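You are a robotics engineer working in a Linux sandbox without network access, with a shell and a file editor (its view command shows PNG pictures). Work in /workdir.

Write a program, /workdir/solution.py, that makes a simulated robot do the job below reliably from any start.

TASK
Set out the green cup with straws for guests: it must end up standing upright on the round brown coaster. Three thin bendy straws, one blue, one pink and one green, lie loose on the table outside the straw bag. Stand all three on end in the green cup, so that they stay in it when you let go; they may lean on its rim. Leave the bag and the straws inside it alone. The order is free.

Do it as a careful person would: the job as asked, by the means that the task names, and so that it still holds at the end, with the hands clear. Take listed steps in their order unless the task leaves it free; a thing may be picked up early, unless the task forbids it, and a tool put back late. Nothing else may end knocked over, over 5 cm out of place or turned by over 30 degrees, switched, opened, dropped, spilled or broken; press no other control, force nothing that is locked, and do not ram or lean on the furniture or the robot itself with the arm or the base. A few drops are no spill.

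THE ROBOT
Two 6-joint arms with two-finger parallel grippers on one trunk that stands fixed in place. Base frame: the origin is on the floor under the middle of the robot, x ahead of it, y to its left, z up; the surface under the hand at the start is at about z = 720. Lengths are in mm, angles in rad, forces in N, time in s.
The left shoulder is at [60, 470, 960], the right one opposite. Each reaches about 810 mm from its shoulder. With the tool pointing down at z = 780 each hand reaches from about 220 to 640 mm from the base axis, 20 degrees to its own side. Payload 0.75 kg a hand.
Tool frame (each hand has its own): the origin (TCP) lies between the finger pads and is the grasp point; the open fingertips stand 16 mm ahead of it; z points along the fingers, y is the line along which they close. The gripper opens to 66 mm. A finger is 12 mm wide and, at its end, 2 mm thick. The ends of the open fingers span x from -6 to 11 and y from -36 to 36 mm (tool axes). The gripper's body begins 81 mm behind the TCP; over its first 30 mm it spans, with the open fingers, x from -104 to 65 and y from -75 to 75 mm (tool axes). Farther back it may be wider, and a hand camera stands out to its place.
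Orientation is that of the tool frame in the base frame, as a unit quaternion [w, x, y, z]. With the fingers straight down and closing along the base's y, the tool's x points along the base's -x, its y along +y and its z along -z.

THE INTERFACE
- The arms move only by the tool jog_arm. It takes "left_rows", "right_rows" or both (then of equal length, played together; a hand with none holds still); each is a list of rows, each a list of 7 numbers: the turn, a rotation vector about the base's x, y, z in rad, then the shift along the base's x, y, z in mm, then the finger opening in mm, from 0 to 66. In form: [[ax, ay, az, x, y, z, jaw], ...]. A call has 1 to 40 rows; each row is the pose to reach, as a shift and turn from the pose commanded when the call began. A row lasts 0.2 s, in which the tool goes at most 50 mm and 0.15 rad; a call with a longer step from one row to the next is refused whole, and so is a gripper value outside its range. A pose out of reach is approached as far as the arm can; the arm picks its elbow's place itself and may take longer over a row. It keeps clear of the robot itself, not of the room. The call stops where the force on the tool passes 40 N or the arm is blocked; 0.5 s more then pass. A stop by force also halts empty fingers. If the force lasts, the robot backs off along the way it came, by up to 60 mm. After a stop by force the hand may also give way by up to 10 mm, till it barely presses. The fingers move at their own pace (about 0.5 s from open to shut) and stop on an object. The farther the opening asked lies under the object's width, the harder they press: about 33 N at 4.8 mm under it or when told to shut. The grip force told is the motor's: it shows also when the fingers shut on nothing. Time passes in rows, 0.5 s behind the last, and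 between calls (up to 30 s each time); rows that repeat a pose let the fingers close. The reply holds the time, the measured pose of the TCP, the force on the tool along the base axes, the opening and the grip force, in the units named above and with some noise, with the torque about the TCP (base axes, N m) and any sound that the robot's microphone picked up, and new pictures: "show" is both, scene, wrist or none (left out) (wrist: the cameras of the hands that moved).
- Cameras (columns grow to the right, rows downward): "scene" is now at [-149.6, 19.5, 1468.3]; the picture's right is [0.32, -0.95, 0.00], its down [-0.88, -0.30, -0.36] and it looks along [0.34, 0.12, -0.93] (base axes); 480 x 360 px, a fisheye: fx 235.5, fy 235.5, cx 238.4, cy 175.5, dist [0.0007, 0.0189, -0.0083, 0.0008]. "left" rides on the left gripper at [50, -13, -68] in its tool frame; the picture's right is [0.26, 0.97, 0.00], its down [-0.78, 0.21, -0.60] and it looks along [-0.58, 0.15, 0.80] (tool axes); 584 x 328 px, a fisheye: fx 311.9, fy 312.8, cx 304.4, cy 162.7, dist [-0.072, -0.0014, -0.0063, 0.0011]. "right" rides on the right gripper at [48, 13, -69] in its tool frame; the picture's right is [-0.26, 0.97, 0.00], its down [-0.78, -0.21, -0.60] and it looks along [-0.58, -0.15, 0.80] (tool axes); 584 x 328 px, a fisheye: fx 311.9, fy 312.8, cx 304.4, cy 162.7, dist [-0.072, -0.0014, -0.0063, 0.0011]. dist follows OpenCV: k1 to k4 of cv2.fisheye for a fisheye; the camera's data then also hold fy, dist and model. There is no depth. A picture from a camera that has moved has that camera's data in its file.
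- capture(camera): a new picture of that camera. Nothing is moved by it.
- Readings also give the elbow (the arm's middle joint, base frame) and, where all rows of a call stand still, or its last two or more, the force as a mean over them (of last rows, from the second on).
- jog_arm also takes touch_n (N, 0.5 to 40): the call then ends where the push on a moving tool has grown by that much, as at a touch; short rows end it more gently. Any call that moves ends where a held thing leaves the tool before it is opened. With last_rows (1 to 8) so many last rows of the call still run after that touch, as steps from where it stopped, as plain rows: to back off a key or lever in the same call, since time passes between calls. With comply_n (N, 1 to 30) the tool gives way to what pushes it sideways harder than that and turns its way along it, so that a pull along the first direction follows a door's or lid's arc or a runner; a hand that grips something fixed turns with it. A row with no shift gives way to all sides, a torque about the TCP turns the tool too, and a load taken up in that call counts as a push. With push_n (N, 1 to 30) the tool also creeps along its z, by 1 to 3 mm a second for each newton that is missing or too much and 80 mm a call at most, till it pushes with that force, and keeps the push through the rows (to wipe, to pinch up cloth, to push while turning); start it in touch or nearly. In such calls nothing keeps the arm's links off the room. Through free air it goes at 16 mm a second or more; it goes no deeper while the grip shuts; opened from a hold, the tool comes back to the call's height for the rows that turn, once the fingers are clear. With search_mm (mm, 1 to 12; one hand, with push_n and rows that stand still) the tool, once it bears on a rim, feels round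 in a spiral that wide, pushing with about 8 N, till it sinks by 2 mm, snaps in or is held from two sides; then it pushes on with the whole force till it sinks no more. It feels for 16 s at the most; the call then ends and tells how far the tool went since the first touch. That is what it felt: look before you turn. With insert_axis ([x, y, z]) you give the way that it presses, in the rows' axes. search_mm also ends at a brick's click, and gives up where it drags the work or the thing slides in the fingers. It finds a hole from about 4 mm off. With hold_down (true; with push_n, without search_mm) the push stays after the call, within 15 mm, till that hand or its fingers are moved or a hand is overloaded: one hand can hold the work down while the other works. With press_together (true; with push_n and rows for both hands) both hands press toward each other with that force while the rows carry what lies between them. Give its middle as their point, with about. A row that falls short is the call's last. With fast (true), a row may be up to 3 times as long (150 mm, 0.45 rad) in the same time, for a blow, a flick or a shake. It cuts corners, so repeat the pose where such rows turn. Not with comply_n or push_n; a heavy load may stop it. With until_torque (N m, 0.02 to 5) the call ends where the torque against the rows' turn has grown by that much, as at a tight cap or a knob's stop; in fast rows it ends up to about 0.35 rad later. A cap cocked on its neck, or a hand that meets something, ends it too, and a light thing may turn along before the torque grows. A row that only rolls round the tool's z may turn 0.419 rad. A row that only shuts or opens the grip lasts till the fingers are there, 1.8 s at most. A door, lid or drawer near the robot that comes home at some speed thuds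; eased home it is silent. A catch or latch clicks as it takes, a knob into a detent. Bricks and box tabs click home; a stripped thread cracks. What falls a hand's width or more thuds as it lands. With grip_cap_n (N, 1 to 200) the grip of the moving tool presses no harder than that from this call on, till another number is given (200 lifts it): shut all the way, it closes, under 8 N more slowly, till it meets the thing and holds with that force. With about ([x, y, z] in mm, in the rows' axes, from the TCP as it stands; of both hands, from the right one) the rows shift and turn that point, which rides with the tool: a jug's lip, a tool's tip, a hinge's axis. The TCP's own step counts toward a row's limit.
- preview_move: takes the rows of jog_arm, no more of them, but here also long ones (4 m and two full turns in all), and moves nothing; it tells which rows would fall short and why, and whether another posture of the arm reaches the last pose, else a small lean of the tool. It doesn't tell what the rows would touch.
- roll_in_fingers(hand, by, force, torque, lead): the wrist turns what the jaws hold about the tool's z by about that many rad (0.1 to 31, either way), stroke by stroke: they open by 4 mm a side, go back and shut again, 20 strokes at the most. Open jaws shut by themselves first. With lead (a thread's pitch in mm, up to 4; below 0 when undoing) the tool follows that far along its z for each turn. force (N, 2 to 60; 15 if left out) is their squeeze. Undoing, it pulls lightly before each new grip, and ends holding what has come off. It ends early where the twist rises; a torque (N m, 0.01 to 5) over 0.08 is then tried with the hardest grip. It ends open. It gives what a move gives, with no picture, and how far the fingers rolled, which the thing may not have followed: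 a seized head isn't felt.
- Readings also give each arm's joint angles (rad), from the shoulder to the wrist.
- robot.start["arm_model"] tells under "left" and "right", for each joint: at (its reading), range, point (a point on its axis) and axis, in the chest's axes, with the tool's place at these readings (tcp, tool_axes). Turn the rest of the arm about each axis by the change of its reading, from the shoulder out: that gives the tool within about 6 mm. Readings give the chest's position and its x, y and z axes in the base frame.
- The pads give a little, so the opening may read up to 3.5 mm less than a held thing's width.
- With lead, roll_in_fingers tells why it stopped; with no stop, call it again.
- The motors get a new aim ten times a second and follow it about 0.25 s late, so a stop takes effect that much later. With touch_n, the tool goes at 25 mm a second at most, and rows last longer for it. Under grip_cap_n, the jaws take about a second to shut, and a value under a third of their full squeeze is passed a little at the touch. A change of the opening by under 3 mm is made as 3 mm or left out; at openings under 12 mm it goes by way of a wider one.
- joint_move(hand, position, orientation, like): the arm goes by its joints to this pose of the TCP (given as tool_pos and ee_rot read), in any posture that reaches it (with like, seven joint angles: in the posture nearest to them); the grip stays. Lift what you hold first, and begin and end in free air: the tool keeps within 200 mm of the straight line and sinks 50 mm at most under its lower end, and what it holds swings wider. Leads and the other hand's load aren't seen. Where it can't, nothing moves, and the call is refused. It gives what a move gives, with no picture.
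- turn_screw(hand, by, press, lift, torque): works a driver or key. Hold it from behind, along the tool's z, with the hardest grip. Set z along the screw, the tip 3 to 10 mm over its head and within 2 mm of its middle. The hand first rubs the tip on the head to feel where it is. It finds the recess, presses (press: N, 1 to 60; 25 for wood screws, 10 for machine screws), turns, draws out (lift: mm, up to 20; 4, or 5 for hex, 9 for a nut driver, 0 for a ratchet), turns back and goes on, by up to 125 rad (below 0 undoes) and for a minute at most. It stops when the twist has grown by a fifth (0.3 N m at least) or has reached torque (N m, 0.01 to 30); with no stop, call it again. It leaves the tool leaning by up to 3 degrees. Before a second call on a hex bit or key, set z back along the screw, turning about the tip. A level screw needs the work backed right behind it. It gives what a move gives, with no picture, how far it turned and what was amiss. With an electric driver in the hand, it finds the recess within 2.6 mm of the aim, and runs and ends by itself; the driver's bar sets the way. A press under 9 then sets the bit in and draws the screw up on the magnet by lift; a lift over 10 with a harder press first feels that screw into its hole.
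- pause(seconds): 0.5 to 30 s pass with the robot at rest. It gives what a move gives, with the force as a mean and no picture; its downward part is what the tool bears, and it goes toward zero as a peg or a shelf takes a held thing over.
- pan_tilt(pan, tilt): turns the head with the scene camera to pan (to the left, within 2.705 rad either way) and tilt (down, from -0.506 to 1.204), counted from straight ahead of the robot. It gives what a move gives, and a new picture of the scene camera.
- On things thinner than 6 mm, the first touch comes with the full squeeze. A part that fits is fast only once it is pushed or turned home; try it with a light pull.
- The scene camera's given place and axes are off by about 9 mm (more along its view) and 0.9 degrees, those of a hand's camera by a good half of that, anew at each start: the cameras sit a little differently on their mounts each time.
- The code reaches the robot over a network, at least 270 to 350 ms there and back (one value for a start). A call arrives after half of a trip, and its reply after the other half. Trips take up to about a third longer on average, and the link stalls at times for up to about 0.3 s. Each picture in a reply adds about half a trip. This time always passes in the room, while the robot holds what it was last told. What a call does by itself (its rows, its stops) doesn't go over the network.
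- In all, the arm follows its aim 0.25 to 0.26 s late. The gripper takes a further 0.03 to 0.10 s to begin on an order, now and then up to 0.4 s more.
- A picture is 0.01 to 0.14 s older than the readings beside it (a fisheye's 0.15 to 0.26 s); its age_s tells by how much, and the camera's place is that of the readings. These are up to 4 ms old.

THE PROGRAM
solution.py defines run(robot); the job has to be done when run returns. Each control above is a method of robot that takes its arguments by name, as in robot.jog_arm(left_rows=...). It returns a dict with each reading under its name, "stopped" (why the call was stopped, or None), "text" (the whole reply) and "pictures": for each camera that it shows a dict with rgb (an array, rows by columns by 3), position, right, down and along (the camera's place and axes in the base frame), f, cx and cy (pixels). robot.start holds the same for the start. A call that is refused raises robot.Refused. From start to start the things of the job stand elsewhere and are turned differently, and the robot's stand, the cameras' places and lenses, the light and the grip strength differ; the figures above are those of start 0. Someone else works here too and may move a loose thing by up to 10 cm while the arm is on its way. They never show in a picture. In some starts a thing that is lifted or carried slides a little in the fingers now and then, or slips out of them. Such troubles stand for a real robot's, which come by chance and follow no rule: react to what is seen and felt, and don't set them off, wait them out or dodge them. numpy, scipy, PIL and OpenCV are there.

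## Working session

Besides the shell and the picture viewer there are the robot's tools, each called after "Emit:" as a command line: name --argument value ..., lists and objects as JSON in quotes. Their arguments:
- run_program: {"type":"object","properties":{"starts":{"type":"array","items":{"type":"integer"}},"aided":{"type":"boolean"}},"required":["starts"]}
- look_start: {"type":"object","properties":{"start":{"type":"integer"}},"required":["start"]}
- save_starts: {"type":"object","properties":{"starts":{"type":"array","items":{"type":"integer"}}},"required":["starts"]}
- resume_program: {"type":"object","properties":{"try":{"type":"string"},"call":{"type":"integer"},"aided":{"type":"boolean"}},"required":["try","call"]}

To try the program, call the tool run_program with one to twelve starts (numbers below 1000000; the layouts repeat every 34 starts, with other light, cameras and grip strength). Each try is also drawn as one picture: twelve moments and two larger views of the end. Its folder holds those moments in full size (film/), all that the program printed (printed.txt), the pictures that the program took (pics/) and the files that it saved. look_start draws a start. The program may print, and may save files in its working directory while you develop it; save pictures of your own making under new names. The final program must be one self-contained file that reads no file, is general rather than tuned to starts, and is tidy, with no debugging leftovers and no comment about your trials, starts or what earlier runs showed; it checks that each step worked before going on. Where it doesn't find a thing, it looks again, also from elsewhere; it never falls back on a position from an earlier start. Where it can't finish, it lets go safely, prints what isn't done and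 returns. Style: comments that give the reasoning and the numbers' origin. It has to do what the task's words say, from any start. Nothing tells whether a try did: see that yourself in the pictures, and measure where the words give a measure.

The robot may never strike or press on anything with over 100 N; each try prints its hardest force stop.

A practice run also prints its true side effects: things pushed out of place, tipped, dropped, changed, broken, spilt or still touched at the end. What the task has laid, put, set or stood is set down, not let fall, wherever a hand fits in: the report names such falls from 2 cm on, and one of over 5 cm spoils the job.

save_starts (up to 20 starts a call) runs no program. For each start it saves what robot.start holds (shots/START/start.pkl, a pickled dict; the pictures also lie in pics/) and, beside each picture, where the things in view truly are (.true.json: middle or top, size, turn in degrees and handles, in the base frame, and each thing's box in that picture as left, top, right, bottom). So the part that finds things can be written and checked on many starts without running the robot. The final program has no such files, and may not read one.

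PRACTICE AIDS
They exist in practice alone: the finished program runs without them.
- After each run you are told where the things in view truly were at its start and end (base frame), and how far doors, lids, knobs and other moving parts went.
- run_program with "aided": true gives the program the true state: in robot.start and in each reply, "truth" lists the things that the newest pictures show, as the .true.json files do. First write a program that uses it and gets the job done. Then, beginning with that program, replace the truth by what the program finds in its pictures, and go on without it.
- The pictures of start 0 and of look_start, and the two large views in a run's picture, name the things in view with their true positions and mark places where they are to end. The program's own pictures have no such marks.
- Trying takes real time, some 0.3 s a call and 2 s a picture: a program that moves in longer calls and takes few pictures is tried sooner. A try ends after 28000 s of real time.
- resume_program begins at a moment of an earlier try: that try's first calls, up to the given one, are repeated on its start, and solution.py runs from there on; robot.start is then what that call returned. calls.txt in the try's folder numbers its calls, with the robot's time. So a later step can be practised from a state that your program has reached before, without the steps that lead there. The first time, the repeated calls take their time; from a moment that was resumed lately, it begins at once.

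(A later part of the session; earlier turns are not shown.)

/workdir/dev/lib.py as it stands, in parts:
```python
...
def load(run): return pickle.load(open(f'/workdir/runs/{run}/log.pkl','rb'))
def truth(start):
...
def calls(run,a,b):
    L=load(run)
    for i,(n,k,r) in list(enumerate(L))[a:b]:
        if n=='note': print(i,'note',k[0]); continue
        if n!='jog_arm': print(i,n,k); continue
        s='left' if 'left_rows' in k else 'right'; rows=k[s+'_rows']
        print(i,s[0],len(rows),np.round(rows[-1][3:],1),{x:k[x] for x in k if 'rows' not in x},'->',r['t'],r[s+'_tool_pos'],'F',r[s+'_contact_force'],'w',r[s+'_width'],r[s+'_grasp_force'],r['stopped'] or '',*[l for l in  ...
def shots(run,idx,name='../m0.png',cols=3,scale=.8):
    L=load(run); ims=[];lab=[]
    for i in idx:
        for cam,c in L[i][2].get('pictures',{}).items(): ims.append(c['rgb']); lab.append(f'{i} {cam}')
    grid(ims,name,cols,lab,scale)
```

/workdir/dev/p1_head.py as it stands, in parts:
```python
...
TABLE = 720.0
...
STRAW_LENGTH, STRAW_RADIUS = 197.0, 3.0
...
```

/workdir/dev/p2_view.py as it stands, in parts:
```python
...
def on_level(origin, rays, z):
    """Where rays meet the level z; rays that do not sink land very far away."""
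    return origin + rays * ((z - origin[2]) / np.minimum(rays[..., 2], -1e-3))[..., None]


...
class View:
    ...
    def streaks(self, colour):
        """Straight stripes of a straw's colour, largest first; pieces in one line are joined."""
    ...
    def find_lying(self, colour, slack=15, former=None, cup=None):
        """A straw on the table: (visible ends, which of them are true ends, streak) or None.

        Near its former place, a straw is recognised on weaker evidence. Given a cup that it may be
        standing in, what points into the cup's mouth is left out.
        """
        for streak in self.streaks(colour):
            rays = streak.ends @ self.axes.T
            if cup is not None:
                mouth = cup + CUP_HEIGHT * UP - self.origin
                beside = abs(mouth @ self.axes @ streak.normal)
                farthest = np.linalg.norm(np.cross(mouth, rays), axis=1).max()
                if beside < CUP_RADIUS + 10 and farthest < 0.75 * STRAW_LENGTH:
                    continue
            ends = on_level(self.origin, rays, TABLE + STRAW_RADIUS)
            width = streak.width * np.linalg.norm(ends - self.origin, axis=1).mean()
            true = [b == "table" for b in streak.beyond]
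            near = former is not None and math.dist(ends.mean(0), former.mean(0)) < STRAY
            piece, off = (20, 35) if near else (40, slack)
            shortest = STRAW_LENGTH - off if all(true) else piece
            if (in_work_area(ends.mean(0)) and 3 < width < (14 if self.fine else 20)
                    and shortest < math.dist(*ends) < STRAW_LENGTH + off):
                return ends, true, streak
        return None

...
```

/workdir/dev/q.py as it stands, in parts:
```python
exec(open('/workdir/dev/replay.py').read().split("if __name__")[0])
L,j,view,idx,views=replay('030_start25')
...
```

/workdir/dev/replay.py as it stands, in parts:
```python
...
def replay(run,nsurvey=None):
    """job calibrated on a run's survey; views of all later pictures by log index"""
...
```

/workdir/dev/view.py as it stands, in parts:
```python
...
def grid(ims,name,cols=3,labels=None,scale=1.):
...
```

View /workdir/m0.png

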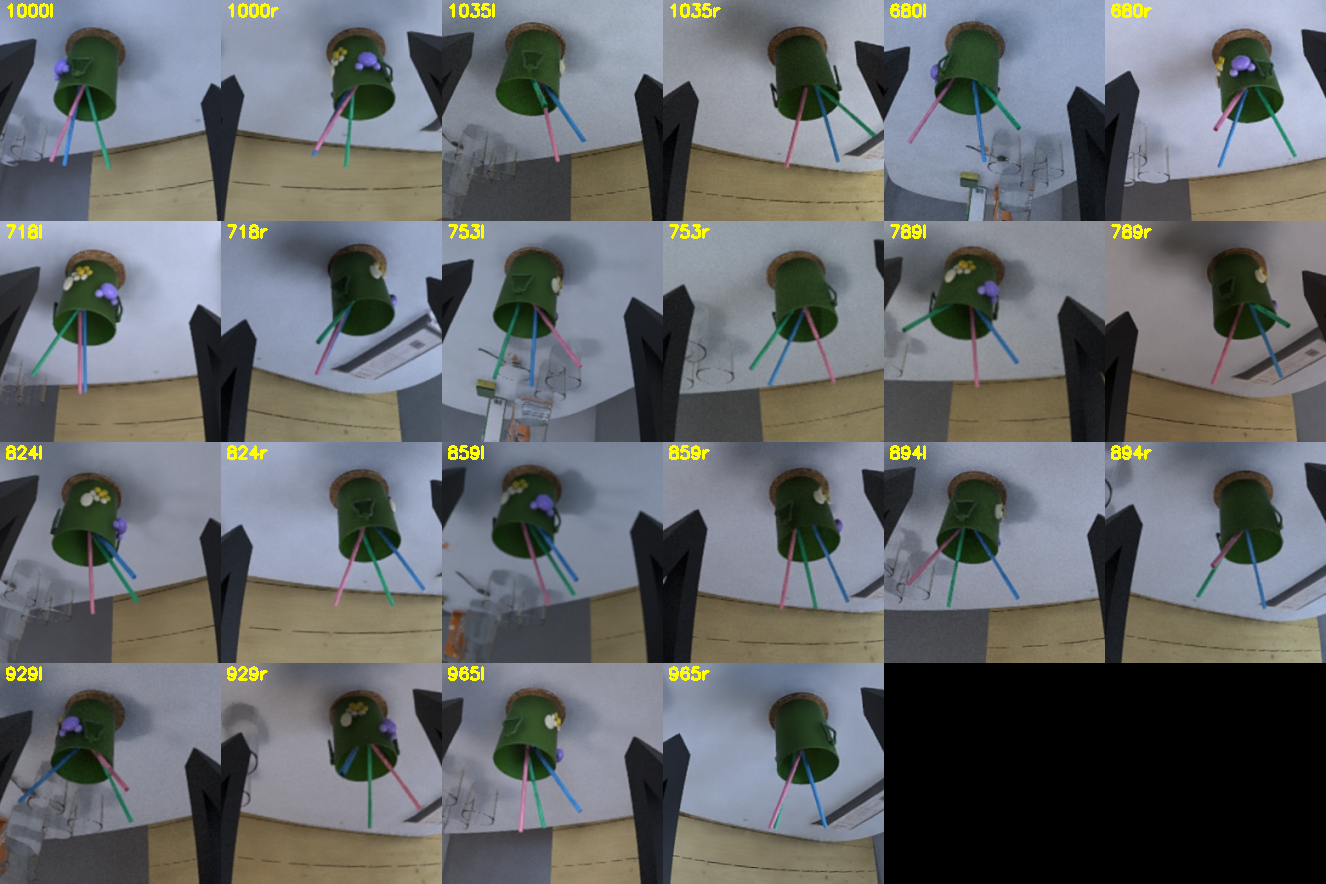

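```bash
cd /workdir; sed -n 60,135p runs/040_start789/calls.txt | tr '\n' ';'; echo; ls runs/040_start789/pics | grep png | tr '\n' ' '; echo; cat runs/040_start789/pics/077_left.json; cat dev/view.py; cat dev/replay.py | head -60
```

```text
60 131.8 s jog_arm;61 134.3 s jog_arm;62 136.1 s jog_arm;63 139.3 s jog_arm;64 141.3 s jog_arm;65 142.6 s jog_arm;66 144.0 s pause;67 144.4 s capture;68 144.9 s capture;69 153.5 s jog_arm;70 156.2 s jog_arm;71 157.9 s jog_arm;72 159.6 s jog_arm;73 160.9 s pause;74 161.2 s capture;75 162.8 s jog_arm;76 165.1 s jog_arm;77 166.6 s pause;78 166.9 s capture;79 168.7 s jog_arm;80 172.0 s jog_arm;81 173.3 s jog_arm;82 176.3 s jog_arm;83 178.4 s jog_arm;84 180.4 s jog_arm;85 182.0 s jog_arm;86 186.8 s jog_arm;87 188.8 s jog_arm;88 190.4 s jog_arm;89 192.5 s jog_arm;90 194.8 s jog_arm;91 196.0 s jog_arm;92 198.1 s jog_arm;93 202.9 s jog_arm;94 204.7 s jog_arm;95 206.3 s jog_arm;96 207.7 s pause;97 208.0 s capture;98 210.8 s jog_arm;99 218.1 s jog_arm;100 220.6 s jog_arm;101 221.8 s jog_arm;102 223.6 s jog_arm;103 225.0 s pause;104 225.3 s capture;105 226.9 s pause;106 227.2 s capture;107 227.8 s capture;108 235.5 s jog_arm;109 238.0 s jog_arm;110 243.8 s jog_arm;111 245.8 s jog_arm;112 247.3 s pause;113 247.7 s capture;114 249.1 s jog_arm;115 251.6 s jog_arm;116 253.0 s pause;117 253.3 s capture;118 256.0 s jog_arm;119 258.2 s jog_arm;120 260.7 s jog_arm;121 262.0 s jog_arm;122 263.3 s jog_arm;123 264.6 s jog_arm;124 266.6 s jog_arm;125 267.9 s jog_arm;126 269.2 s jog_arm;127 270.5 s jog_arm;128 271.7 s jog_arm;129 273.0 s jog_arm;130 274.3 s jog_arm;131 276.9 s jog_arm;132 284.2 s jog_arm;133 286.5 s jog_arm;134 289.1 s jog_arm;135 293.8 s jog_arm;
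000_left.png 000_right.png 000_scene.png 001_scene.png 006_scene.png 011_left.png 015_left.png 021_left.png 025_left.png 029_left.png 034_left.png 041_right.png 045_right.png 050_right.png 054_right.png 058_right.png 062_right.png 066_scene.png 073_left.png 077_left.png 087_left.png 088_scene.png 095_left.png 100_left.png 123_right.png 131_left.png 133_right.png 134_scene.png 141_left.png 145_left.png 169_right.png 185_left.png 187_right.png 188_scene.png 194_left.png 198_left.png 219_right.png 233_left.png 235_right.png 236_scene.png 240_right.png 244_right.png 265_left.png 281_right.png 283_left.png 284_scene.png 
{"position": [554.2, 323.1, 907.7], "right": [0.7326, 0.6807, -0.0008], "down": [0.4566, -0.4905, 0.7423], "along": [0.5049, -0.5441, -0.6701], "f": 311.9, "cx": 304.4, "cy": 162.7, "fy": 312.8, "dist": [-0.072, -0.0014, -0.0063, 0.0011], "model": "fisheye", "age_s": 0.196}import pickle,numpy as np,cv2,sys
from PIL import Image
def grid(ims,name,cols=3,labels=None,scale=1.):
    H=max(i.shape[0] for i in ims);W=max(i.shape[1] for i in ims); o=[]
    for k,im in enumerate(ims):
        b=np.zeros((H,W,3),np.uint8); b[:im.shape[0],:im.shape[1]]=im
        if scale!=1: b=cv2.resize(b,None,fx=scale,fy=scale,interpolation=cv2.INTER_CUBIC if scale>1 else cv2.INTER_AREA)
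        if labels: cv2.putText(b,str(labels[k]),(5,16),0,0.55,(255,255,0),2)
        o.append(b)
    while len(o)%cols: o.append(np.zeros_like(o[0]))
    Image.fromarray(np.vstack([np.hstack(o[i:i+cols]) for i in range(0,len(o),cols)])).save(name)
def pics(run,sel=None):
    L=pickle.load(open(f'/workdir/runs/{run}/log.pkl','rb')); out=[]
    for tag,r in L:
        for cam,c in r.get('pictures',{}).items():
            if sel is None or tag in sel: out.append((tag,cam,c,r))
    return out
exec(open('/workdir/dev/lib.py').read()); exec(open('/workdir/dev/core.py').read())
class R:
    def note(s,*a): pass
def replay(run,nsurvey=None):
    """job calibrated on a run's survey; views of all later pictures by log index"""
    L=load(run); r=R(); r.start=L[0][2]; j=Job(r); H={h.side:h for h in j.hands}
    def view(i):
        cam=L[i][1]['camera']; p=L[i][2]['pictures'][cam]
        if cam=='scene':
            (o,a),(s,t)=stated_place(p),j.head_error; return View('scene',p,o+s,t@a)
        k=i
        while cam+'_joint angles' not in L[k][2] or L[k][0]=='capture': k-=1
        q=rd(L[k][2],cam); return View(cam,p,*H[cam].camera_place(q),q)
    idx=[i for i,x in enumerate(L) if x[0]=='capture']
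    sc=[i for i in idx if L[i][1]['camera']=='scene']
    views=[view(i) for i in idx if i<=sc[1]]
    j.head_error=calibrate(j.hands,views)
    return L,j,view,idx,views
if __name__=='__main__':
  for run in sys.argv[1:]:
    L,j,view,idx,views=replay(run); T=truth(int(run.split('start')[1])); print(run)
    for v in views:
        c=v.find_round('cup'); k=v.find_round('coaster')
        f=lambda a,t:'   -   ' if a is None else '%4.0f%4.0f'%tuple(a[0][:2]-t[:2])
        print(v.camera[0],f(c,T['cup']),f(k,T['coaster']),end=' |')
    print()
```

```bash
cd /workdir; wc -l runs/040_start789/calls.txt; grep -n "capture" runs/040_start789/calls.txt | tr '\n' ';'; echo; ls runs/040_start789/film; cd dev; python3 - <<'E'
from view import *
import glob
d='/workdir/runs/040_start789/pics/'
fs=['066_scene','073_left','077_left','087_left','088_scene','095_left','100_left','123_right','131_left']
grid([np.array(Image.open(d+f+'.png').convert('RGB')) for f in fs],'../m1.png',3,fs,.8)
E
```

```text
248 runs/040_start789/calls.txt
5:5 11.8 s capture;9:9 18.7 s capture;12:12 24.2 s capture;17:17 33.7 s capture;20:20 38.9 s capture;23:23 43.9 s capture;26:26 50.7 s capture;31:31 66.8 s capture;34:34 72.2 s capture;38:38 80.0 s capture;41:41 85.0 s capture;44:44 90.0 s capture;47:47 96.9 s capture;50:50 108.1 s capture;55:55 124.1 s capture;59:59 129.6 s capture;67:67 144.4 s capture;68:68 144.9 s capture;74:74 161.2 s capture;78:78 166.9 s capture;97:97 208.0 s capture;104:104 225.3 s capture;106:106 227.2 s capture;107:107 227.8 s capture;113:113 247.7 s capture;117:117 253.3 s capture;138:138 297.4 s capture;152:152 322.7 s capture;154:154 324.6 s capture;155:155 325.2 s capture;160:160 344.8 s capture;164:164 350.8 s capture;183:183 393.2 s capture;196:196 417.6 s capture;198:198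 419.5 s capture;199:199 420.0 s capture;203:203 431.2 s capture;207:207 437.2 s capture;226:226 477.8 s capture;241:241 509.9 s capture;243:243 511.9 s capture;244:244 512.5 s capture;
00_0s.png
01_17s.png
02_49s.png
03_76s.png
04_106s.png
05_132s.png
06_182s.png
07_228s.png
08_289s.png
09_343s.png
10_466s.png
11_524s.png
```

View /workdir/runs/040_start789/film.png

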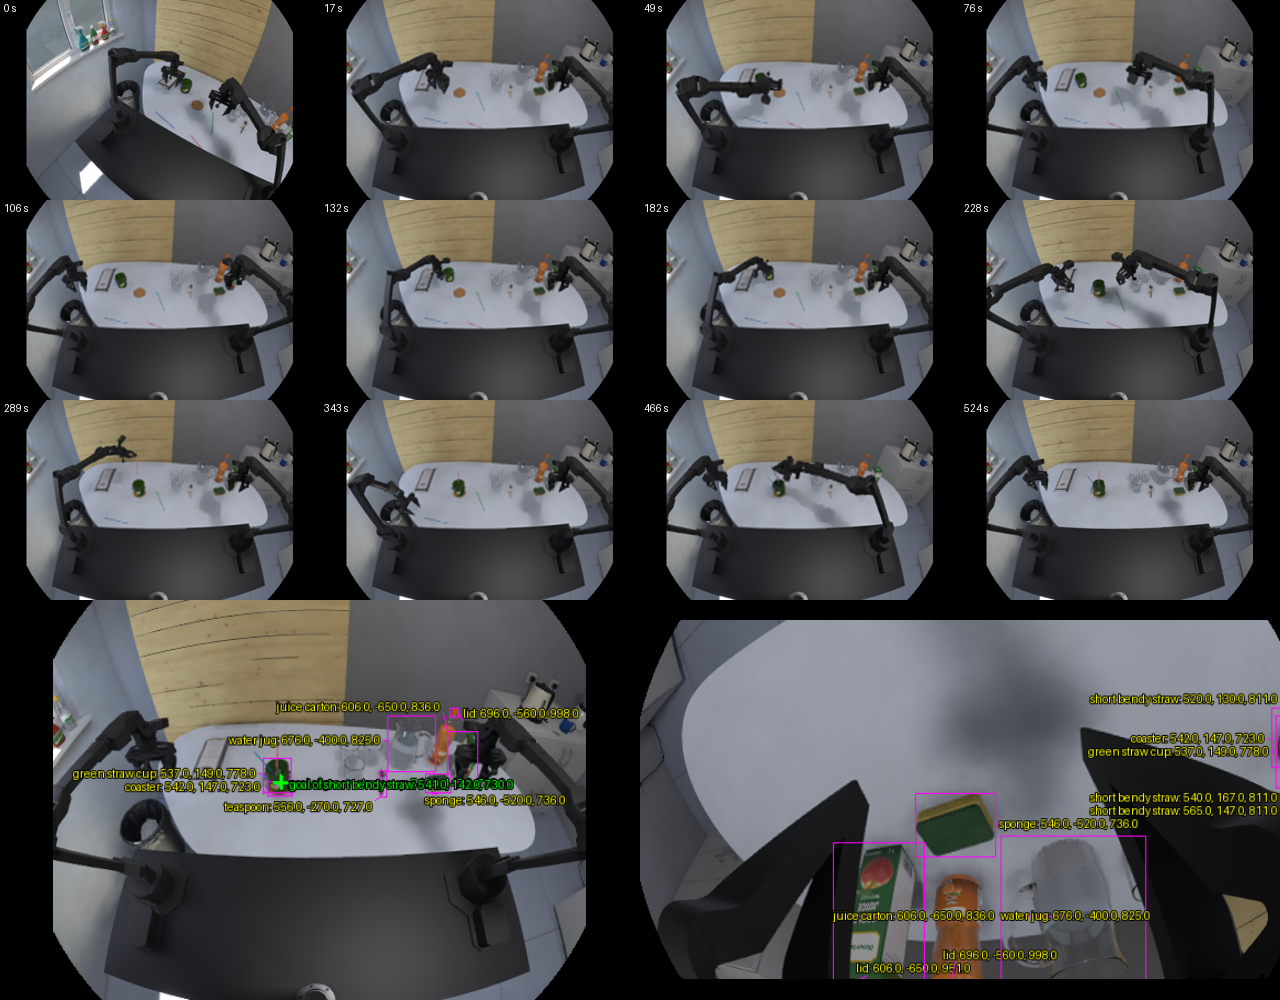

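View /workdir/m1.png

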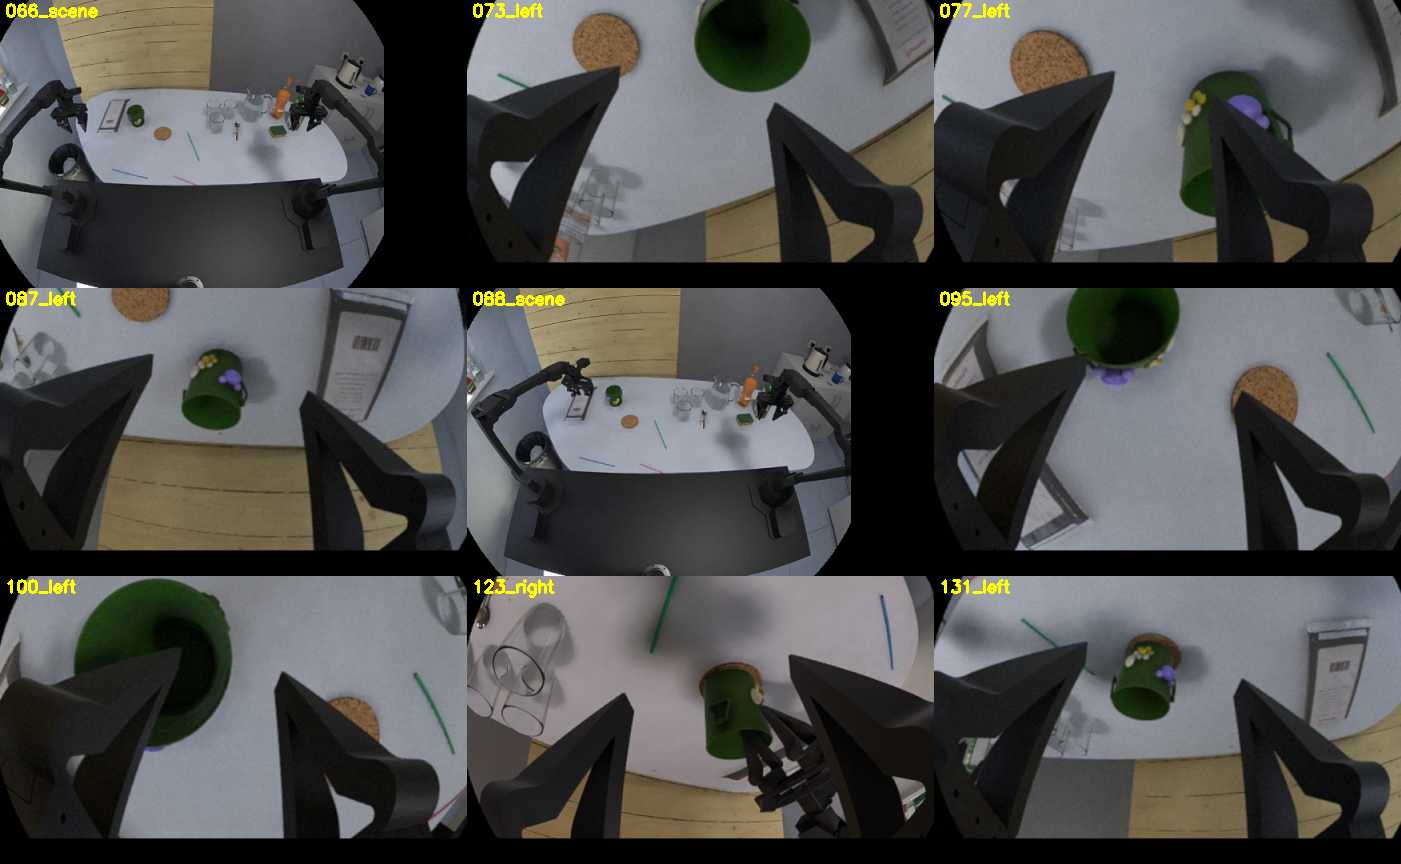

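```bash
cd /workdir/dev; cat mk.sh; echo ----; cat final.sh; echo ----; cat devwrap.py; echo ----; cat lib.py | head -60; echo ---; cat notes.py; ls ../runs | tail -30
```

```text
#!/bin/sh
cd /workdir/dev && cat p1_head.py p2_view.py p3_hand.py p4_cal.py p5_plan.py p6_job.py > core.py && cat core.py devwrap.py > ../solution.py
----
#!/bin/bash
cd /workdir/dev && ./mk.sh && grep -v 'self\.robot\.note(' core.py > final.py && cp final.py ../solution.py
----


# ---- development logging (not part of the final file)
import pickle as _pickle
class _Rec:
    def __init__(s,robot): s._r=robot; s.start=robot.start; s.Refused=robot.Refused; s.log=[('start',{},robot.start)]; s.truth=robot.start.get('truth')
    def __getattr__(s,n):
        f=getattr(s._r,n)
        def g(**k):
            r=f(**k); s.log.append((n,k,r))
            if r.get('truth'): s.truth=r['truth']
            return r
        return g
    def note(s,*a):
        s.log.append(('note',a,{}))
_run=run
def run(robot):
    rec=_Rec(robot)
    try: _run(rec)
    finally: _pickle.dump(rec.log,open('log.pkl','wb'))
----
import pickle,json,sys,glob,time
from view import grid
exec(open('/workdir/dev/p1_head.py').read()); exec(open('/workdir/dev/p2_view.py').read())
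np.set_printoptions(linewidth=200,suppress=True,precision=2)
def load(run): return pickle.load(open(f'/workdir/runs/{run}/log.pkl','rb'))
def truth(start):
    th={}
    for c in ['scene','left','right']:
        for t in json.load(open(f'/workdir/shots/{start%34}/pics/000_{c}.true.json'))['things']:
            th[(t['name'],tuple(t.get('centre',t.get('top'))))]=t
    T={'straws':[]}
    for (n,c),t in th.items():
        if n=='coaster': T['coaster']=np.array(c)
        if n=='green straw cup':
            a=np.radians(t['yaw']); T['cup']=np.array(c[:2])+rot_z(a)[:2,:2]@[1.0,-7.9]; T['cupyaw']=t['yaw']
        if n=='short bendy straw':
            a=np.radians(t['yaw']); T['straws'].append((np.array(c),heading(a)))
    return T
def given(c):
    u,_,vt=np.linalg.svd(np.stack([c['right'],c['down'],c['along']],1)); return np.array(c['position'],float),u@vt
def qR(q): return Rotation.from_quat([q[1],q[2],q[3],q[0]]).as_matrix()
def rd(r,side): return np.delete(np.array(r[side+'_joint angles'],float),2)
def calls(run,a,b):
    L=load(run)
    for i,(n,k,r) in list(enumerate(L))[a:b]:
        if n=='note': print(i,'note',k[0]); continue
        if n!='jog_arm': print(i,n,k); continue
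        s='left' if 'left_rows' in k else 'right'; rows=k[s+'_rows']
        print(i,s[0],len(rows),np.round(rows[-1][3:],1),{x:k[x] for x in k if 'rows' not in x},'->',r['t'],r[s+'_tool_pos'],'F',r[s+'_contact_force'],'w',r[s+'_width'],r[s+'_grasp_force'],r['stopped'] or '',*[l for l in r['text'].split('\n') if 'sound' in l or 'heard' in l])
def shots(run,idx,name='../m0.png',cols=3,scale=.8):
    L=load(run); ims=[];lab=[]
    for i in idx:
        for cam,c in L[i][2].get('pictures',{}).items(): ims.append(c['rgb']); lab.append(f'{i} {cam}')
    grid(ims,name,cols,lab,scale)
---
import pickle,sys,glob,numpy as np
np.set_printoptions(precision=1,suppress=True,linewidth=250)
def notes(run,kinds=None):
    L=pickle.load(open(f'/workdir/runs/{run}/log.pkl','rb'))
    return [(i,k) for i,(n,k,r) in enumerate(L) if n=='note' and (not kinds or k[0] in kinds)]
def fmt(k): return ' '.join(str(round(x,1) if isinstance(x,float) else x).replace(chr(10),'') for x in k)
if __name__=='__main__':
    for d in sorted(glob.glob(f'/workdir/runs/{sys.argv[1]}*')):
        run=d.split('/')[-1]
        if len(sys.argv)>2 and sys.argv[2]=='brief':
            N=notes(run); g=lambda n:[k for i,k in N if k[0]==n]
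            print(run[4:],'centre',[round(float(np.linalg.norm(k[3]))) for k in g('centre')],'off',[round(k[-5]) for k in g('inspect')],'touch',[round(k[1]) for k in g('touch')],'roll',[round(k[4][1]) for k in g('pinch')],'rub',len(g('RUB')),'w',[k[3] for k in g('held')],'piv',[round(k[3]) if k[2] else None for k in g('over')])
        else:
            print(run)
            for i,k in notes(run,sys.argv[2:]): print(' ',i,fmt(k))
037_start13
037_start2
037_start22
037_start26
038_start29
038_start31
038_start32
039_start103
039_start139
039_start176
039_start216
039_start254
039_start289
039_start331
039_start366
039_start403
039_start439
039_start474
039_start512
040_start1000
040_start1035
040_start680
040_start718
040_start753
040_start789
040_start824
040_start859
040_start894
040_start929
040_start965
```

```bash
cd /workdir/dev; cp ../solution.py /workdir/dev/final_6600d179.py; ./mk.sh; md5sum ../solution.py final_6600d179.py
```

```text
06f98c4b5c43362521a87ff9c4a8ddae  ../solution.py
6600d179ae7aafde1056c4184bd0f1ee  final_6600d179.py
```

Emit:
run_program --starts '[789,718]'

```text
start 789: the program ran to its end; ended at 500 s after 239 calls; force stops 0; side effects: none; picture: runs/041_start789/film.png
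truly, at the start (base frame, mm): green straw cup middle [627.0, 308.0, 772.0], turned 54.0 degrees; coaster middle [542.0, 147.0, 723.0], turned -119.0 degrees; short bendy straw middle [284.0, 291.0, 723.0], turned -103.0 degrees; short bendy straw middle [238.0, -14.0, 723.0], turned -114.0 degrees; short bendy straw middle [454.0, -20.0, 723.0], turned -163.0 degrees; far loop of the green cup middle [625.0, 351.0, 793.0], turned to 0.0 degrees (shut 0.0, open 160.0); near loop of the green cup middle [643.0, 258.0, 793.0], turned to 0.0 degrees (shut 0.0, open 160.0); tumbler middle [576.0, -150.0, 766.0], turned -90.0 degrees; straw bag middle [705.0, 482.0, 731.0]; tumbler middle [686.0, -140.0, 766.0], turned -90.0 degrees; teaspoon middle [556.0, -270.0, 727.0], turned -10.0 degrees
truly, at the end (base frame, mm): green straw cup middle [538.0, 146.0, 778.0], turned 49.0 degrees; coaster middle [542.0, 147.0, 723.0], turned -119.0 degrees; short bendy straw middle [570.0, 132.0, 812.0], turned -171.0 degrees; green cup top [545.0, 142.0, 730.0], turned 49.0 degrees; short bendy straw middle [568.0, 139.0, 811.0], turned -171.0 degrees; short bendy straw middle [548.0, 118.0, 811.0], turned -63.0 degrees; lid middle [606.0, -650.0, 951.0], turned -90.0 degrees; sponge middle [546.0, -520.0, 736.0]; far loop of the green cup middle [540.0, 189.0, 799.0], turned to 0.6 degrees (shut 0.0, open 160.0); lid middle [696.0, -560.0, 998.0], turned -90.0 degrees; juice carton middle [606.0, -650.0, 836.0], turned -90.0 degrees; teaspoon middle [556.0, -270.0, 727.0], turned -10.0 degrees; water jug middle [676.0, -400.0, 825.0], turned -110.0 degrees
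truly, parts that move: far loop of the green cup turns from 0 (shut) to 160 (open) degrees: 0 at the start, 0 to 0.6 on the way, 0.6 at the end; near loop of the green cup turns from 0 (shut) to 160 (open) degrees: 0 at the start, 0 to 2.9 on the way, 2.9 at the end
Done.

start 718: the program ran to its end; ended at 549 s after 267 calls; force stops 0; side effects: none; picture: runs/041_start718/film.png
truly, at the start (base frame, mm): green straw cup middle [717.0, 252.0, 772.0], turned 77.0 degrees; coaster middle [501.0, 156.0, 723.0], turned 94.0 degrees; short bendy straw middle [293.0, 176.0, 723.0], turned -93.0 degrees; short bendy straw middle [241.0, -8.0, 723.0], turned -100.0 degrees; short bendy straw middle [432.0, -183.0, 723.0], turned 93.0 degrees; far loop of the green cup middle [699.0, 290.0, 793.0], turned to 0.0 degrees (shut 0.0, open 160.0); tumbler middle [700.0, -200.0, 766.0], turned -90.0 degrees; straw bag middle [655.0, 432.0, 731.0]
truly, at the end (base frame, mm): green straw cup middle [505.0, 163.0, 778.0], turned 34.0 degrees; coaster middle [501.0, 156.0, 723.0], turned 94.0 degrees; short bendy straw middle [526.0, 139.0, 811.0], turned 139.0 degrees; green cup top [510.0, 157.0, 730.0], turned 34.0 degrees; short bendy straw middle [517.0, 184.0, 813.0], turned -139.0 degrees; short bendy straw middle [492.0, 141.0, 811.0], turned 63.0 degrees; far loop of the green cup middle [518.0, 205.0, 799.0], turned to 4.0 degrees (shut 0.0, open 160.0); near loop of the green cup middle [502.0, 109.0, 799.0], turned to 6.4 degrees (shut 0.0, open 160.0)
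truly, parts that move: far loop of the green cup turns from 0 (shut) to 160 (open) degrees: 0 at the start, 0 to 4.1 on the way, 4 at the end; near loop of the green cup turns from 0 (shut) to 160 (open) degrees: 0 at the start, 0 to 6.6 on the way, 6.4 at the end
Setback: the green straw is not seen under the hand
Done.
```

```bash
cd /workdir; cp dev/final_6600d179.py solution.py; md5sum solution.py; cd dev; python3 notes.py 041_start718 | cut -c1-220; echo; python3 notes.py 041 brief
```

```text
6600d179ae7aafde1056c4184bd0f1ee  solution.py
041_start718
  64 rim l [-4.1  1.3] [ 1.7 -1.8] [ 2.   1.9 -0.2]
  76 down 4.3 [ 0.7 -2.   2.3]
  82 centre True True [1.8 8.3]
  90 down 4.3 [ 2.4 -3.6  1.7]
  94 centre True True [0.3 4.2]
  104 down 4.7 [ 1.7 -0.9 -0.1]
  116 inspect 8.1 2 [511.6 160. ] 0 3
  127 pinch blue l 25 [0. 0.]  [-0.  -0.1]
  130 touch -0.2
  140 held 1.7 0.5 6.2 0.3
  151 over -30.0 True -0.5 [-0.6 -3.4]
  167 inspect 8.4 2 [511.3 159.8] 1 2
  178 pinch pink l 25 [15. -4.]  [-0.5  0.1]
  181 touch 1.0
  191 held -0.1 -1.2 6.2 0.4
  200 over 30.0 True -0.0 [-1.  -5.1]
  217 inspect 8.7 2 [508.9 159.4] 2 1
  234 inspect 8.2 2 [509.9 160. ] 2 1
  244 pinch green r 25 [30.  0.]  [-0.1 -0. ]
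  248 touch -1.5
  258 held 0.8 3.5 6.2 1.1
  268 over -120.0 True 0.2 [ 3.6 -0.3]
  286 inspect 8.8 2 [511.9 155.3] 3 0

start718 centre [8, 4] off [8, 8, 9, 8, 9] touch [0, 1, -2] roll [0, -4, 0] rub 0 w [6.2, 6.2, 6.2] piv [-1, 0, 0]
start789 centre [0] off [6, 5, 5, 5] touch [2, 1, 4] roll [0, 0, -8] rub 0 w [6.1, 6.1, 6.4] piv [0, 0, -1]
```

```bash
cd /workdir; python3 - <<'E'
L=[l.split() for l in open('runs/040_start789/calls.txt')]
p=0
o=[]
for n,t,_,c in L:
    t=float(t); o.append(f"{n}:{c[0]}{t-p:.1f}"); p=t
print(' '.join(o[50:]))
E
cd dev; python3 - <<'E'
exec(open('lib.py').read())
import glob,os
# largest force readings in all logged recent runs
for run in ['041_start789','041_start718']:
    L=load(run); F=[]
    for i,(n,k,r) in enumerate(L):
        if n=='jog_arm':
            s='left' if 'left_rows' in k else 'right'
            F.append((round(float(np.linalg.norm(r[s+'_contact_force'])),1),i,s,r[s+'_tool_pos'],r[s+'_contact_force']))
    print(run)
    for f in sorted(F,reverse=True)[:8]: print('  ',f)
E
```

```text
51:j8.3 52:j3.9 53:j2.1 54:p1.4 55:c0.3 56:j1.5 57:j2.3 58:p1.3 59:c0.4 60:j2.2 61:j2.5 62:j1.8 63:j3.2 64:j2.0 65:j1.3 66:p1.4 67:c0.4 68:c0.5 69:j8.6 70:j2.7 71:j1.7 72:j1.7 73:p1.3 74:c0.3 75:j1.6 76:j2.3 77:p1.5 78:c0.3 79:j1.8 80:j3.3 81:j1.3 82:j3.0 83:j2.1 84:j2.0 85:j1.6 86:j4.8 87:j2.0 88:j1.6 89:j2.1 90:j2.3 91:j1.2 92:j2.1 93:j4.8 94:j1.8 95:j1.6 96:p1.4 97:c0.3 98:j2.8 99:j7.3 100:j2.5 101:j1.2 102:j1.8 103:p1.4 104:c0.3 105:p1.6 106:c0.3 107:c0.6 108:j7.7 109:j2.5 110:j5.8 111:j2.0 112:p1.5 113:c0.4 114:j1.4 115:j2.5 116:p1.4 117:c0.3 118:j2.7 119:j2.2 120:j2.5 121:j1.3 122:j1.3 123:j1.3 124:j2.0 125:j1.3 126:j1.3 127:j1.3 128:j1.2 129:j1.3 130:j1.3 131:j2.6 132:j7.3 133:j2.3 134:j2.6 135:j4.7 136:j1.9 137:p1.3 138:c0.4 139:j4.3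 140:j1.3 141:j1.3 142:j1.2 143:j1.3 144:j1.2 145:j1.2 146:j2.7 147:j3.9 148:j1.9 149:j1.8 150:j1.5 151:p1.3 152:c0.4 153:p1.5 154:c0.4 155:c0.6 156:j9.5 157:j2.1 158:j6.3 159:p1.4 160:c0.3 161:j1.6 162:j2.7 163:p1.3 164:c0.4 165:j3.0 166:j3.0 167:j2.4 168:j1.3 169:j1.3 170:j1.4 171:j2.1 172:j1.4 173:j1.4 174:j1.0 175:j1.1 176:j2.7 177:j7.5 178:j2.1 179:j2.5 180:j4.5 181:j1.9 182:p1.5 183:c0.3 184:j4.4 185:j1.2 186:j1.3 187:j1.2 188:j1.3 189:j1.3 190:j2.7 191:j4.6 192:j1.7 193:j1.4 194:j1.5 195:p1.4 196:c0.4 197:p1.5 198:c0.4 199:c0.5 200:j6.8 201:j2.5 202:p1.5 203:c0.4 204:j1.5 205:j2.7 206:p1.4 207:c0.4 208:j2.7 209:j2.4 210:j2.5 211:j1.3 212:j1.3 213:j1.3 214:j1.6 215:j1.3 216:j1.4 217:j1.2 218:j1.2 219:j2.7 220:j7.9 221:j3.2 222:j2.1 223:j1.8 224:j3.0 225:p1.3 226:c0.4 227:j4.3 228:j1.3 229:j1.3 230:j1.3 231:j1.3 232:j1.2 233:j1.3 234:j2.6 235:j7.5 236:j3.4 237:j1.6 238:j1.9 239:j1.5 240:p1.3 241:c0.3 242:p1.6 243:c0.4 244:c0.6 245:j3.3 246:j4.5 247:j2.1 248:j1.6
041_start789
   (39.3, 163, 'left', [295.2, 378.1, 730.4], [-14.9, 8.0, 35.5])
   (30.7, 214, 'left', [372.9, -56.2, 740.0], [-13.5, 24.0, 13.6])
   (28.8, 220, 'left', [369.7, -53.2, 757.7], [13.1, -24.5, -7.4])
   (27.0, 229, 'left', [581.2, 77.3, 1034.2], [23.1, -13.4, 4.1])
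   (26.4, 216, 'left', [372.5, -54.7, 750.3], [10.9, -22.2, -9.2])
   (26.1, 230, 'left', [576.0, 86.8, 1040.1], [23.3, -11.5, 2.8])
   (25.7, 56, 'left', [593.7, 296.1, 908.7], [24.9, -6.3, 0.1])
   (25.2, 194, 'right', [400.6, -37.5, 985.9], [16.0, 19.3, 2.8])
041_start718
   (30.9, 180, 'left', [260.2, 71.6, 740.0], [-10.1, 22.2, 19.0])
   (30.9, 67, 'left', [697.5, 225.9, 853.6], [29.4, -7.4, -5.8])
   (28.8, 61, 'left', [695.9, 229.6, 853.7], [-27.9, 6.8, 1.8])
   (28.3, 62, 'left', [697.4, 229.0, 859.4], [-27.4, 6.9, 0.8])
   (28.0, 247, 'right', [440.6, -269.5, 736.8], [-14.7, -9.2, 22.0])
   (25.3, 263, 'right', [476.0, 77.6, 1007.5], [19.0, 15.9, -5.1])
   (24.4, 129, 'left', [297.5, 249.2, 737.3], [-7.9, 9.1, 21.2])
   (24.1, 246, 'right', [438.4, -269.7, 736.8], [-17.1, -5.8, 16.0])
```

```bash
cd /workdir; cat > solution.py <<'E'
def run(robot):
    s = robot.start
    print(s.get("stopped"), s["left_tool_pos"], s["left_contact_force"])
    print(s["text"][:600])
E
cd dev; python3 - <<'E'
exec(open('lib.py').read())
calls('041_start789',158,168)
L=load('041_start718')
idx=[i for i,x in enumerate(L) if x[0]=='capture' and 217<i<244]
print(idx)
shots('041_start718',idx,'../m0.png',3,.8)
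E
```

```text
158 l 8 [ -8.7 -27.6 -48.   22. ] {} -> 317.2 [300.1, 395.3, 758.9] F [2.4, 2.3, 5.7] w 22.3 0.1 
159 pause {'seconds': 0.5}
160 capture {'camera': 'left'}
161 note pinch
162 l 9 [ -3.6 -17.5 -16.   22. ] {} -> 321.8 [296.0, 378.4, 743.3] F [3.0, 1.2, 6.7] w 22.3 0.0 
163 l 8 [  3.9   0.3 -17.8  22. ] {} -> 324.4 [295.2, 378.1, 730.4] F [-14.9, 8.0, 35.5] w 21.5 0.0 
164 note touch
165 l 8 [ 2.3 -1.7 31.  22. ] {} -> 326.9 [298.6, 376.4, 748.6] F [8.1, 0.5, -12.0] w 22.3 0.0 
166 l 1 [0. 0. 0. 0.] {} -> 328.2 [297.7, 375.8, 749.1] F [3.7, -1.6, -8.8] w 0.0 22.7 
167 l 1 [ 0.  0.  0. 12.] {} -> 329.5 [297.7, 375.8, 749.3] F [6.9, 0.3, -10.7] w 11.9 0.1 
[221, 230, 232, 233, 239, 243]
```

Emit:
resume_program --try "040_start789" --call 167

```text
start 789: the program ran to its end; ended at 359 s after 0 calls; force stops 1, the hardest at 40 N; side effects: none; picture: runs/042_start789/film.png
truly, at the start (base frame, mm): green straw cup middle [627.0, 308.0, 772.0], turned 54.0 degrees; coaster middle [542.0, 147.0, 723.0], turned -119.0 degrees; short bendy straw middle [284.0, 291.0, 723.0], turned -103.0 degrees; short bendy straw middle [238.0, -14.0, 723.0], turned -114.0 degrees; short bendy straw middle [454.0, -20.0, 723.0], turned -163.0 degrees; far loop of the green cup middle [625.0, 351.0, 793.0], turned to 0.0 degrees (shut 0.0, open 160.0); near loop of the green cup middle [643.0, 258.0, 793.0], turned to 0.0 degrees (shut 0.0, open 160.0); tumbler middle [576.0, -150.0, 766.0], turned -90.0 degrees; straw bag middle [705.0, 482.0, 731.0]; tumbler middle [686.0, -140.0, 766.0], turned -90.0 degrees; teaspoon middle [556.0, -270.0, 727.0], turned -10.0 degrees
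truly, at the end (base frame, mm): green straw cup middle [537.0, 149.0, 778.0], turned 25.0 degrees; coaster middle [542.0, 147.0, 723.0], turned -119.0 degrees; short bendy straw middle [284.0, 291.0, 723.0], turned -103.0 degrees; green cup top [541.0, 142.0, 730.0], turned 25.0 degrees; short bendy straw middle [564.0, 144.0, 810.0], turned -178.0 degrees; short bendy straw middle [454.0, -20.0, 723.0], turned -163.0 degrees; far loop of the green cup middle [557.0, 187.0, 799.0], turned to 1.3 degrees (shut 0.0, open 160.0); near loop of the green cup middle [525.0, 97.0, 799.0], turned to 0.6 degrees (shut 0.0, open 160.0); lid middle [606.0, -650.0, 951.0], turned -90.0 degrees; sponge middle [546.0, -520.0, 736.0]; straw bag middle [705.0, 482.0, 731.0]; lid middle [696.0, -560.0, 998.0], turned -90.0 degrees; juice carton middle [606.0, -650.0, 836.0], turned -90.0 degrees; teaspoon middle [556.0, -270.0, 727.0], turned -10.0 degrees; water jug middle [676.0, -400.0, 825.0], turned -110.0 degrees
truly, parts that move: far loop of the green cup turns from 0 (shut) to 160 (open) degrees: 0 at the start, 0 to 2 on the way, 1.3 at the end; near loop of the green cup turns from 0 (shut) to 160 (open) degrees: 0 at the start, 0 to 0.6 on the way, 0.6 at the end
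None [298.0, 377.2, 747.5] [6.8, -1.9, -10.7]
t: 359.2
left_tool_pos: [298.0, 377.2, 747.5]
left_ee_rot: [-0.181, -0.594, 0.769, -0.155]
left_contact_force: [6.8, -1.9, -10.7]
left_moment: [0.26, -0.25, 0.09]
left_width: 22.3
left_grasp_force: 0.0
left_joint angles: [0.009, 0.403, 0.0, 2.454, 0.937, 0.599, 0.456]
left_elbow: [232.9, 468.0, 1212.0]
right_tool_pos: [298.5, -429.7, 1030.1]
right_ee_rot: [-0.002, -0.001, 1.0, 0.02]
right_contact_force: [-2.7, 0.4, -1.6]
right_moment: [0.0, -0.3, -0.04]
right_width: 66.1
right_grasp_force: 0.1
right_joint angles: [0.134, -0.384, 0.0, 2.056, 0.04, 1.468, 0.127]
right_elbow: [4.1, -477.9, 1261.0
```

```bash
cd /workdir; cp dev/final_6600d179.py solution.py; md5sum solution.py
```

```text
6600d179ae7aafde1056c4184bd0f1ee  solution.py
```

View /workdir/m0.png

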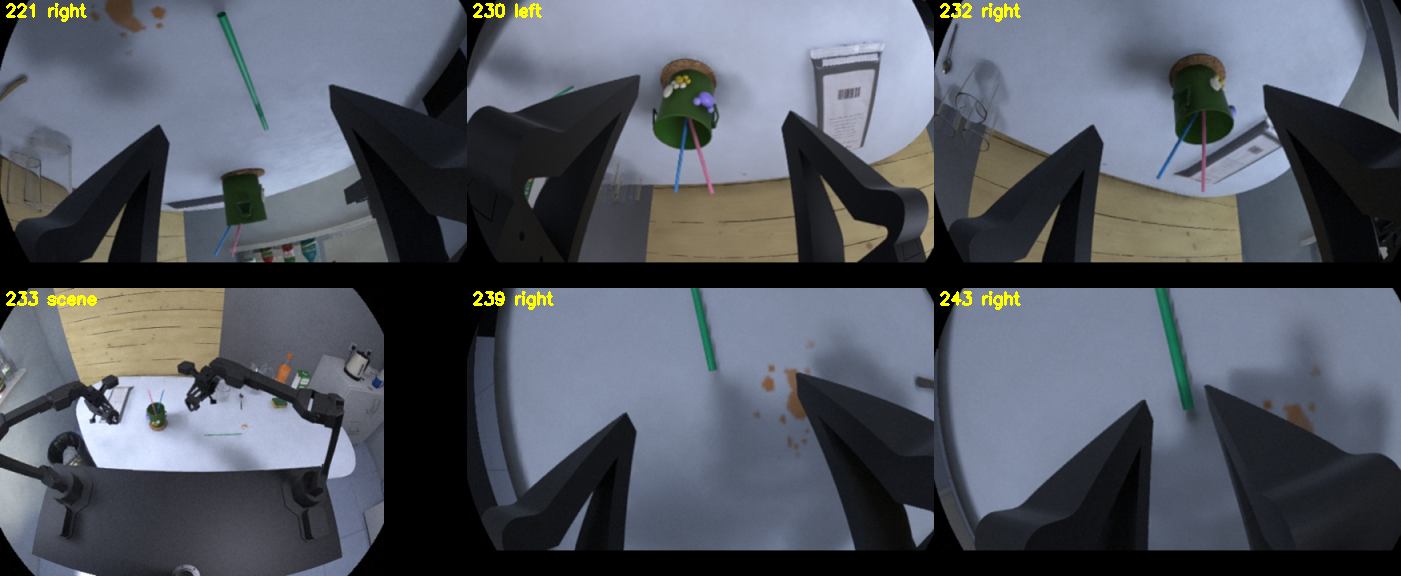

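```bash
cd /workdir; md5sum solution.py; cd dev; cat > t_718.py <<'E'
__name__='x'
exec(open('/workdir/dev/replay.py').read())
L,j,view,idx,views=replay('041_start718')
T=truth(718); c,d=[s for s in T['straws'] if s[0][1]<-100][0]
print('true ends',c-98.5*d,c+98.5*d)
for i in (221,239,243):
    v=view(i); print(i,'eye',v.origin)
    for s in v.streaks('green'):
        ends=on_level(v.origin,s.ends@v.axes.T,TABLE+STRAW_RADIUS)
        print('   ',ends[0],ends[1],'len %.0f'%math.dist(*ends),'width %.1f'%(s.width*np.linalg.norm(ends-v.origin,axis=1).mean()),s.beyond)
E
python3 t_718.py; cd ..; cat > solution.py <<'E'
def run(robot):
    s = robot.start
    print(s.get("stopped"), s["left_tool_pos"], s["left_contact_force"])
E
```

```text
6600d179ae7aafde1056c4184bd0f1ee  solution.py
true ends [ 437.16 -281.37  723.  ] [426.84 -84.63 723.  ]
221 eye [ 427.55 -382.57  843.6 ]
    [ -8248.98 117777.31  23365.92] [ 439.2 -283.8  723. ] len 120526 width 1796.5 ['hidden', 'table']
239 eye [ 457.79 -296.63  891.83]
    [ 438.66 -282.71  723.  ] [ 435.46 -219.27  723.  ] len 64 width 6.3 ['table', 'hidden']
243 eye [ 449.46 -272.62  844.76]
    [ 435.18 -216.45  723.  ] [ 438.57 -281.93  723.  ] len 66 width 6.2 ['hidden', 'thing']
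```

Emit:
resume_program --try "040_start789" --call 166

```text
start 789: the program ran to its end; ended at 357 s after 0 calls; force stops 1, the hardest at 40 N; side effects: none; picture: runs/043_start789/film.png
truly, at the start (base frame, mm): green straw cup middle [627.0, 308.0, 772.0], turned 54.0 degrees; coaster middle [542.0, 147.0, 723.0], turned -119.0 degrees; short bendy straw middle [284.0, 291.0, 723.0], turned -103.0 degrees; short bendy straw middle [238.0, -14.0, 723.0], turned -114.0 degrees; short bendy straw middle [454.0, -20.0, 723.0], turned -163.0 degrees; far loop of the green cup middle [625.0, 351.0, 793.0], turned to 0.0 degrees (shut 0.0, open 160.0); near loop of the green cup middle [643.0, 258.0, 793.0], turned to 0.0 degrees (shut 0.0, open 160.0); tumbler middle [576.0, -150.0, 766.0], turned -90.0 degrees; straw bag middle [705.0, 482.0, 731.0]; tumbler middle [686.0, -140.0, 766.0], turned -90.0 degrees; teaspoon middle [556.0, -270.0, 727.0], turned -10.0 degrees
truly, at the end (base frame, mm): green straw cup middle [537.0, 149.0, 778.0], turned 25.0 degrees; coaster middle [542.0, 147.0, 723.0], turned -119.0 degrees; short bendy straw middle [284.0, 291.0, 723.0], turned -103.0 degrees; green cup top [541.0, 142.0, 730.0], turned 25.0 degrees; short bendy straw middle [564.0, 144.0, 810.0], turned -178.0 degrees; short bendy straw middle [454.0, -20.0, 723.0], turned -163.0 degrees; far loop of the green cup middle [557.0, 187.0, 799.0], turned to 1.3 degrees (shut 0.0, open 160.0); near loop of the green cup middle [525.0, 97.0, 799.0], turned to 0.6 degrees (shut 0.0, open 160.0); lid middle [606.0, -650.0, 951.0], turned -90.0 degrees; sponge middle [546.0, -520.0, 736.0]; straw bag middle [705.0, 482.0,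 731.0]; lid middle [696.0, -560.0, 998.0], turned -90.0 degrees; juice carton middle [606.0, -650.0, 836.0], turned -90.0 degrees; teaspoon middle [556.0, -270.0, 727.0], turned -10.0 degrees; water jug middle [676.0, -400.0, 825.0], turned -110.0 degrees
truly, parts that move: far loop of the green cup turns from 0 (shut) to 160 (open) degrees: 0 at the start, 0 to 2 on the way, 1.3 at the end; near loop of the green cup turns from 0 (shut) to 160 (open) degrees: 0 at the start, 0 to 0.6 on the way, 0.6 at the end
stopped in row 8 (left hand): the force on the tool passed its limit at 40 N (the readings are from after the stop); the commanded pose is now the measured one [292.2, 377.8, 730.7] [-1.5, 0.9, 4.3]
```

```bash
cd /workdir; cp dev/final_6600d179.py solution.py; md5sum solution.py
```

```text
6600d179ae7aafde1056c4184bd0f1ee  solution.py
```

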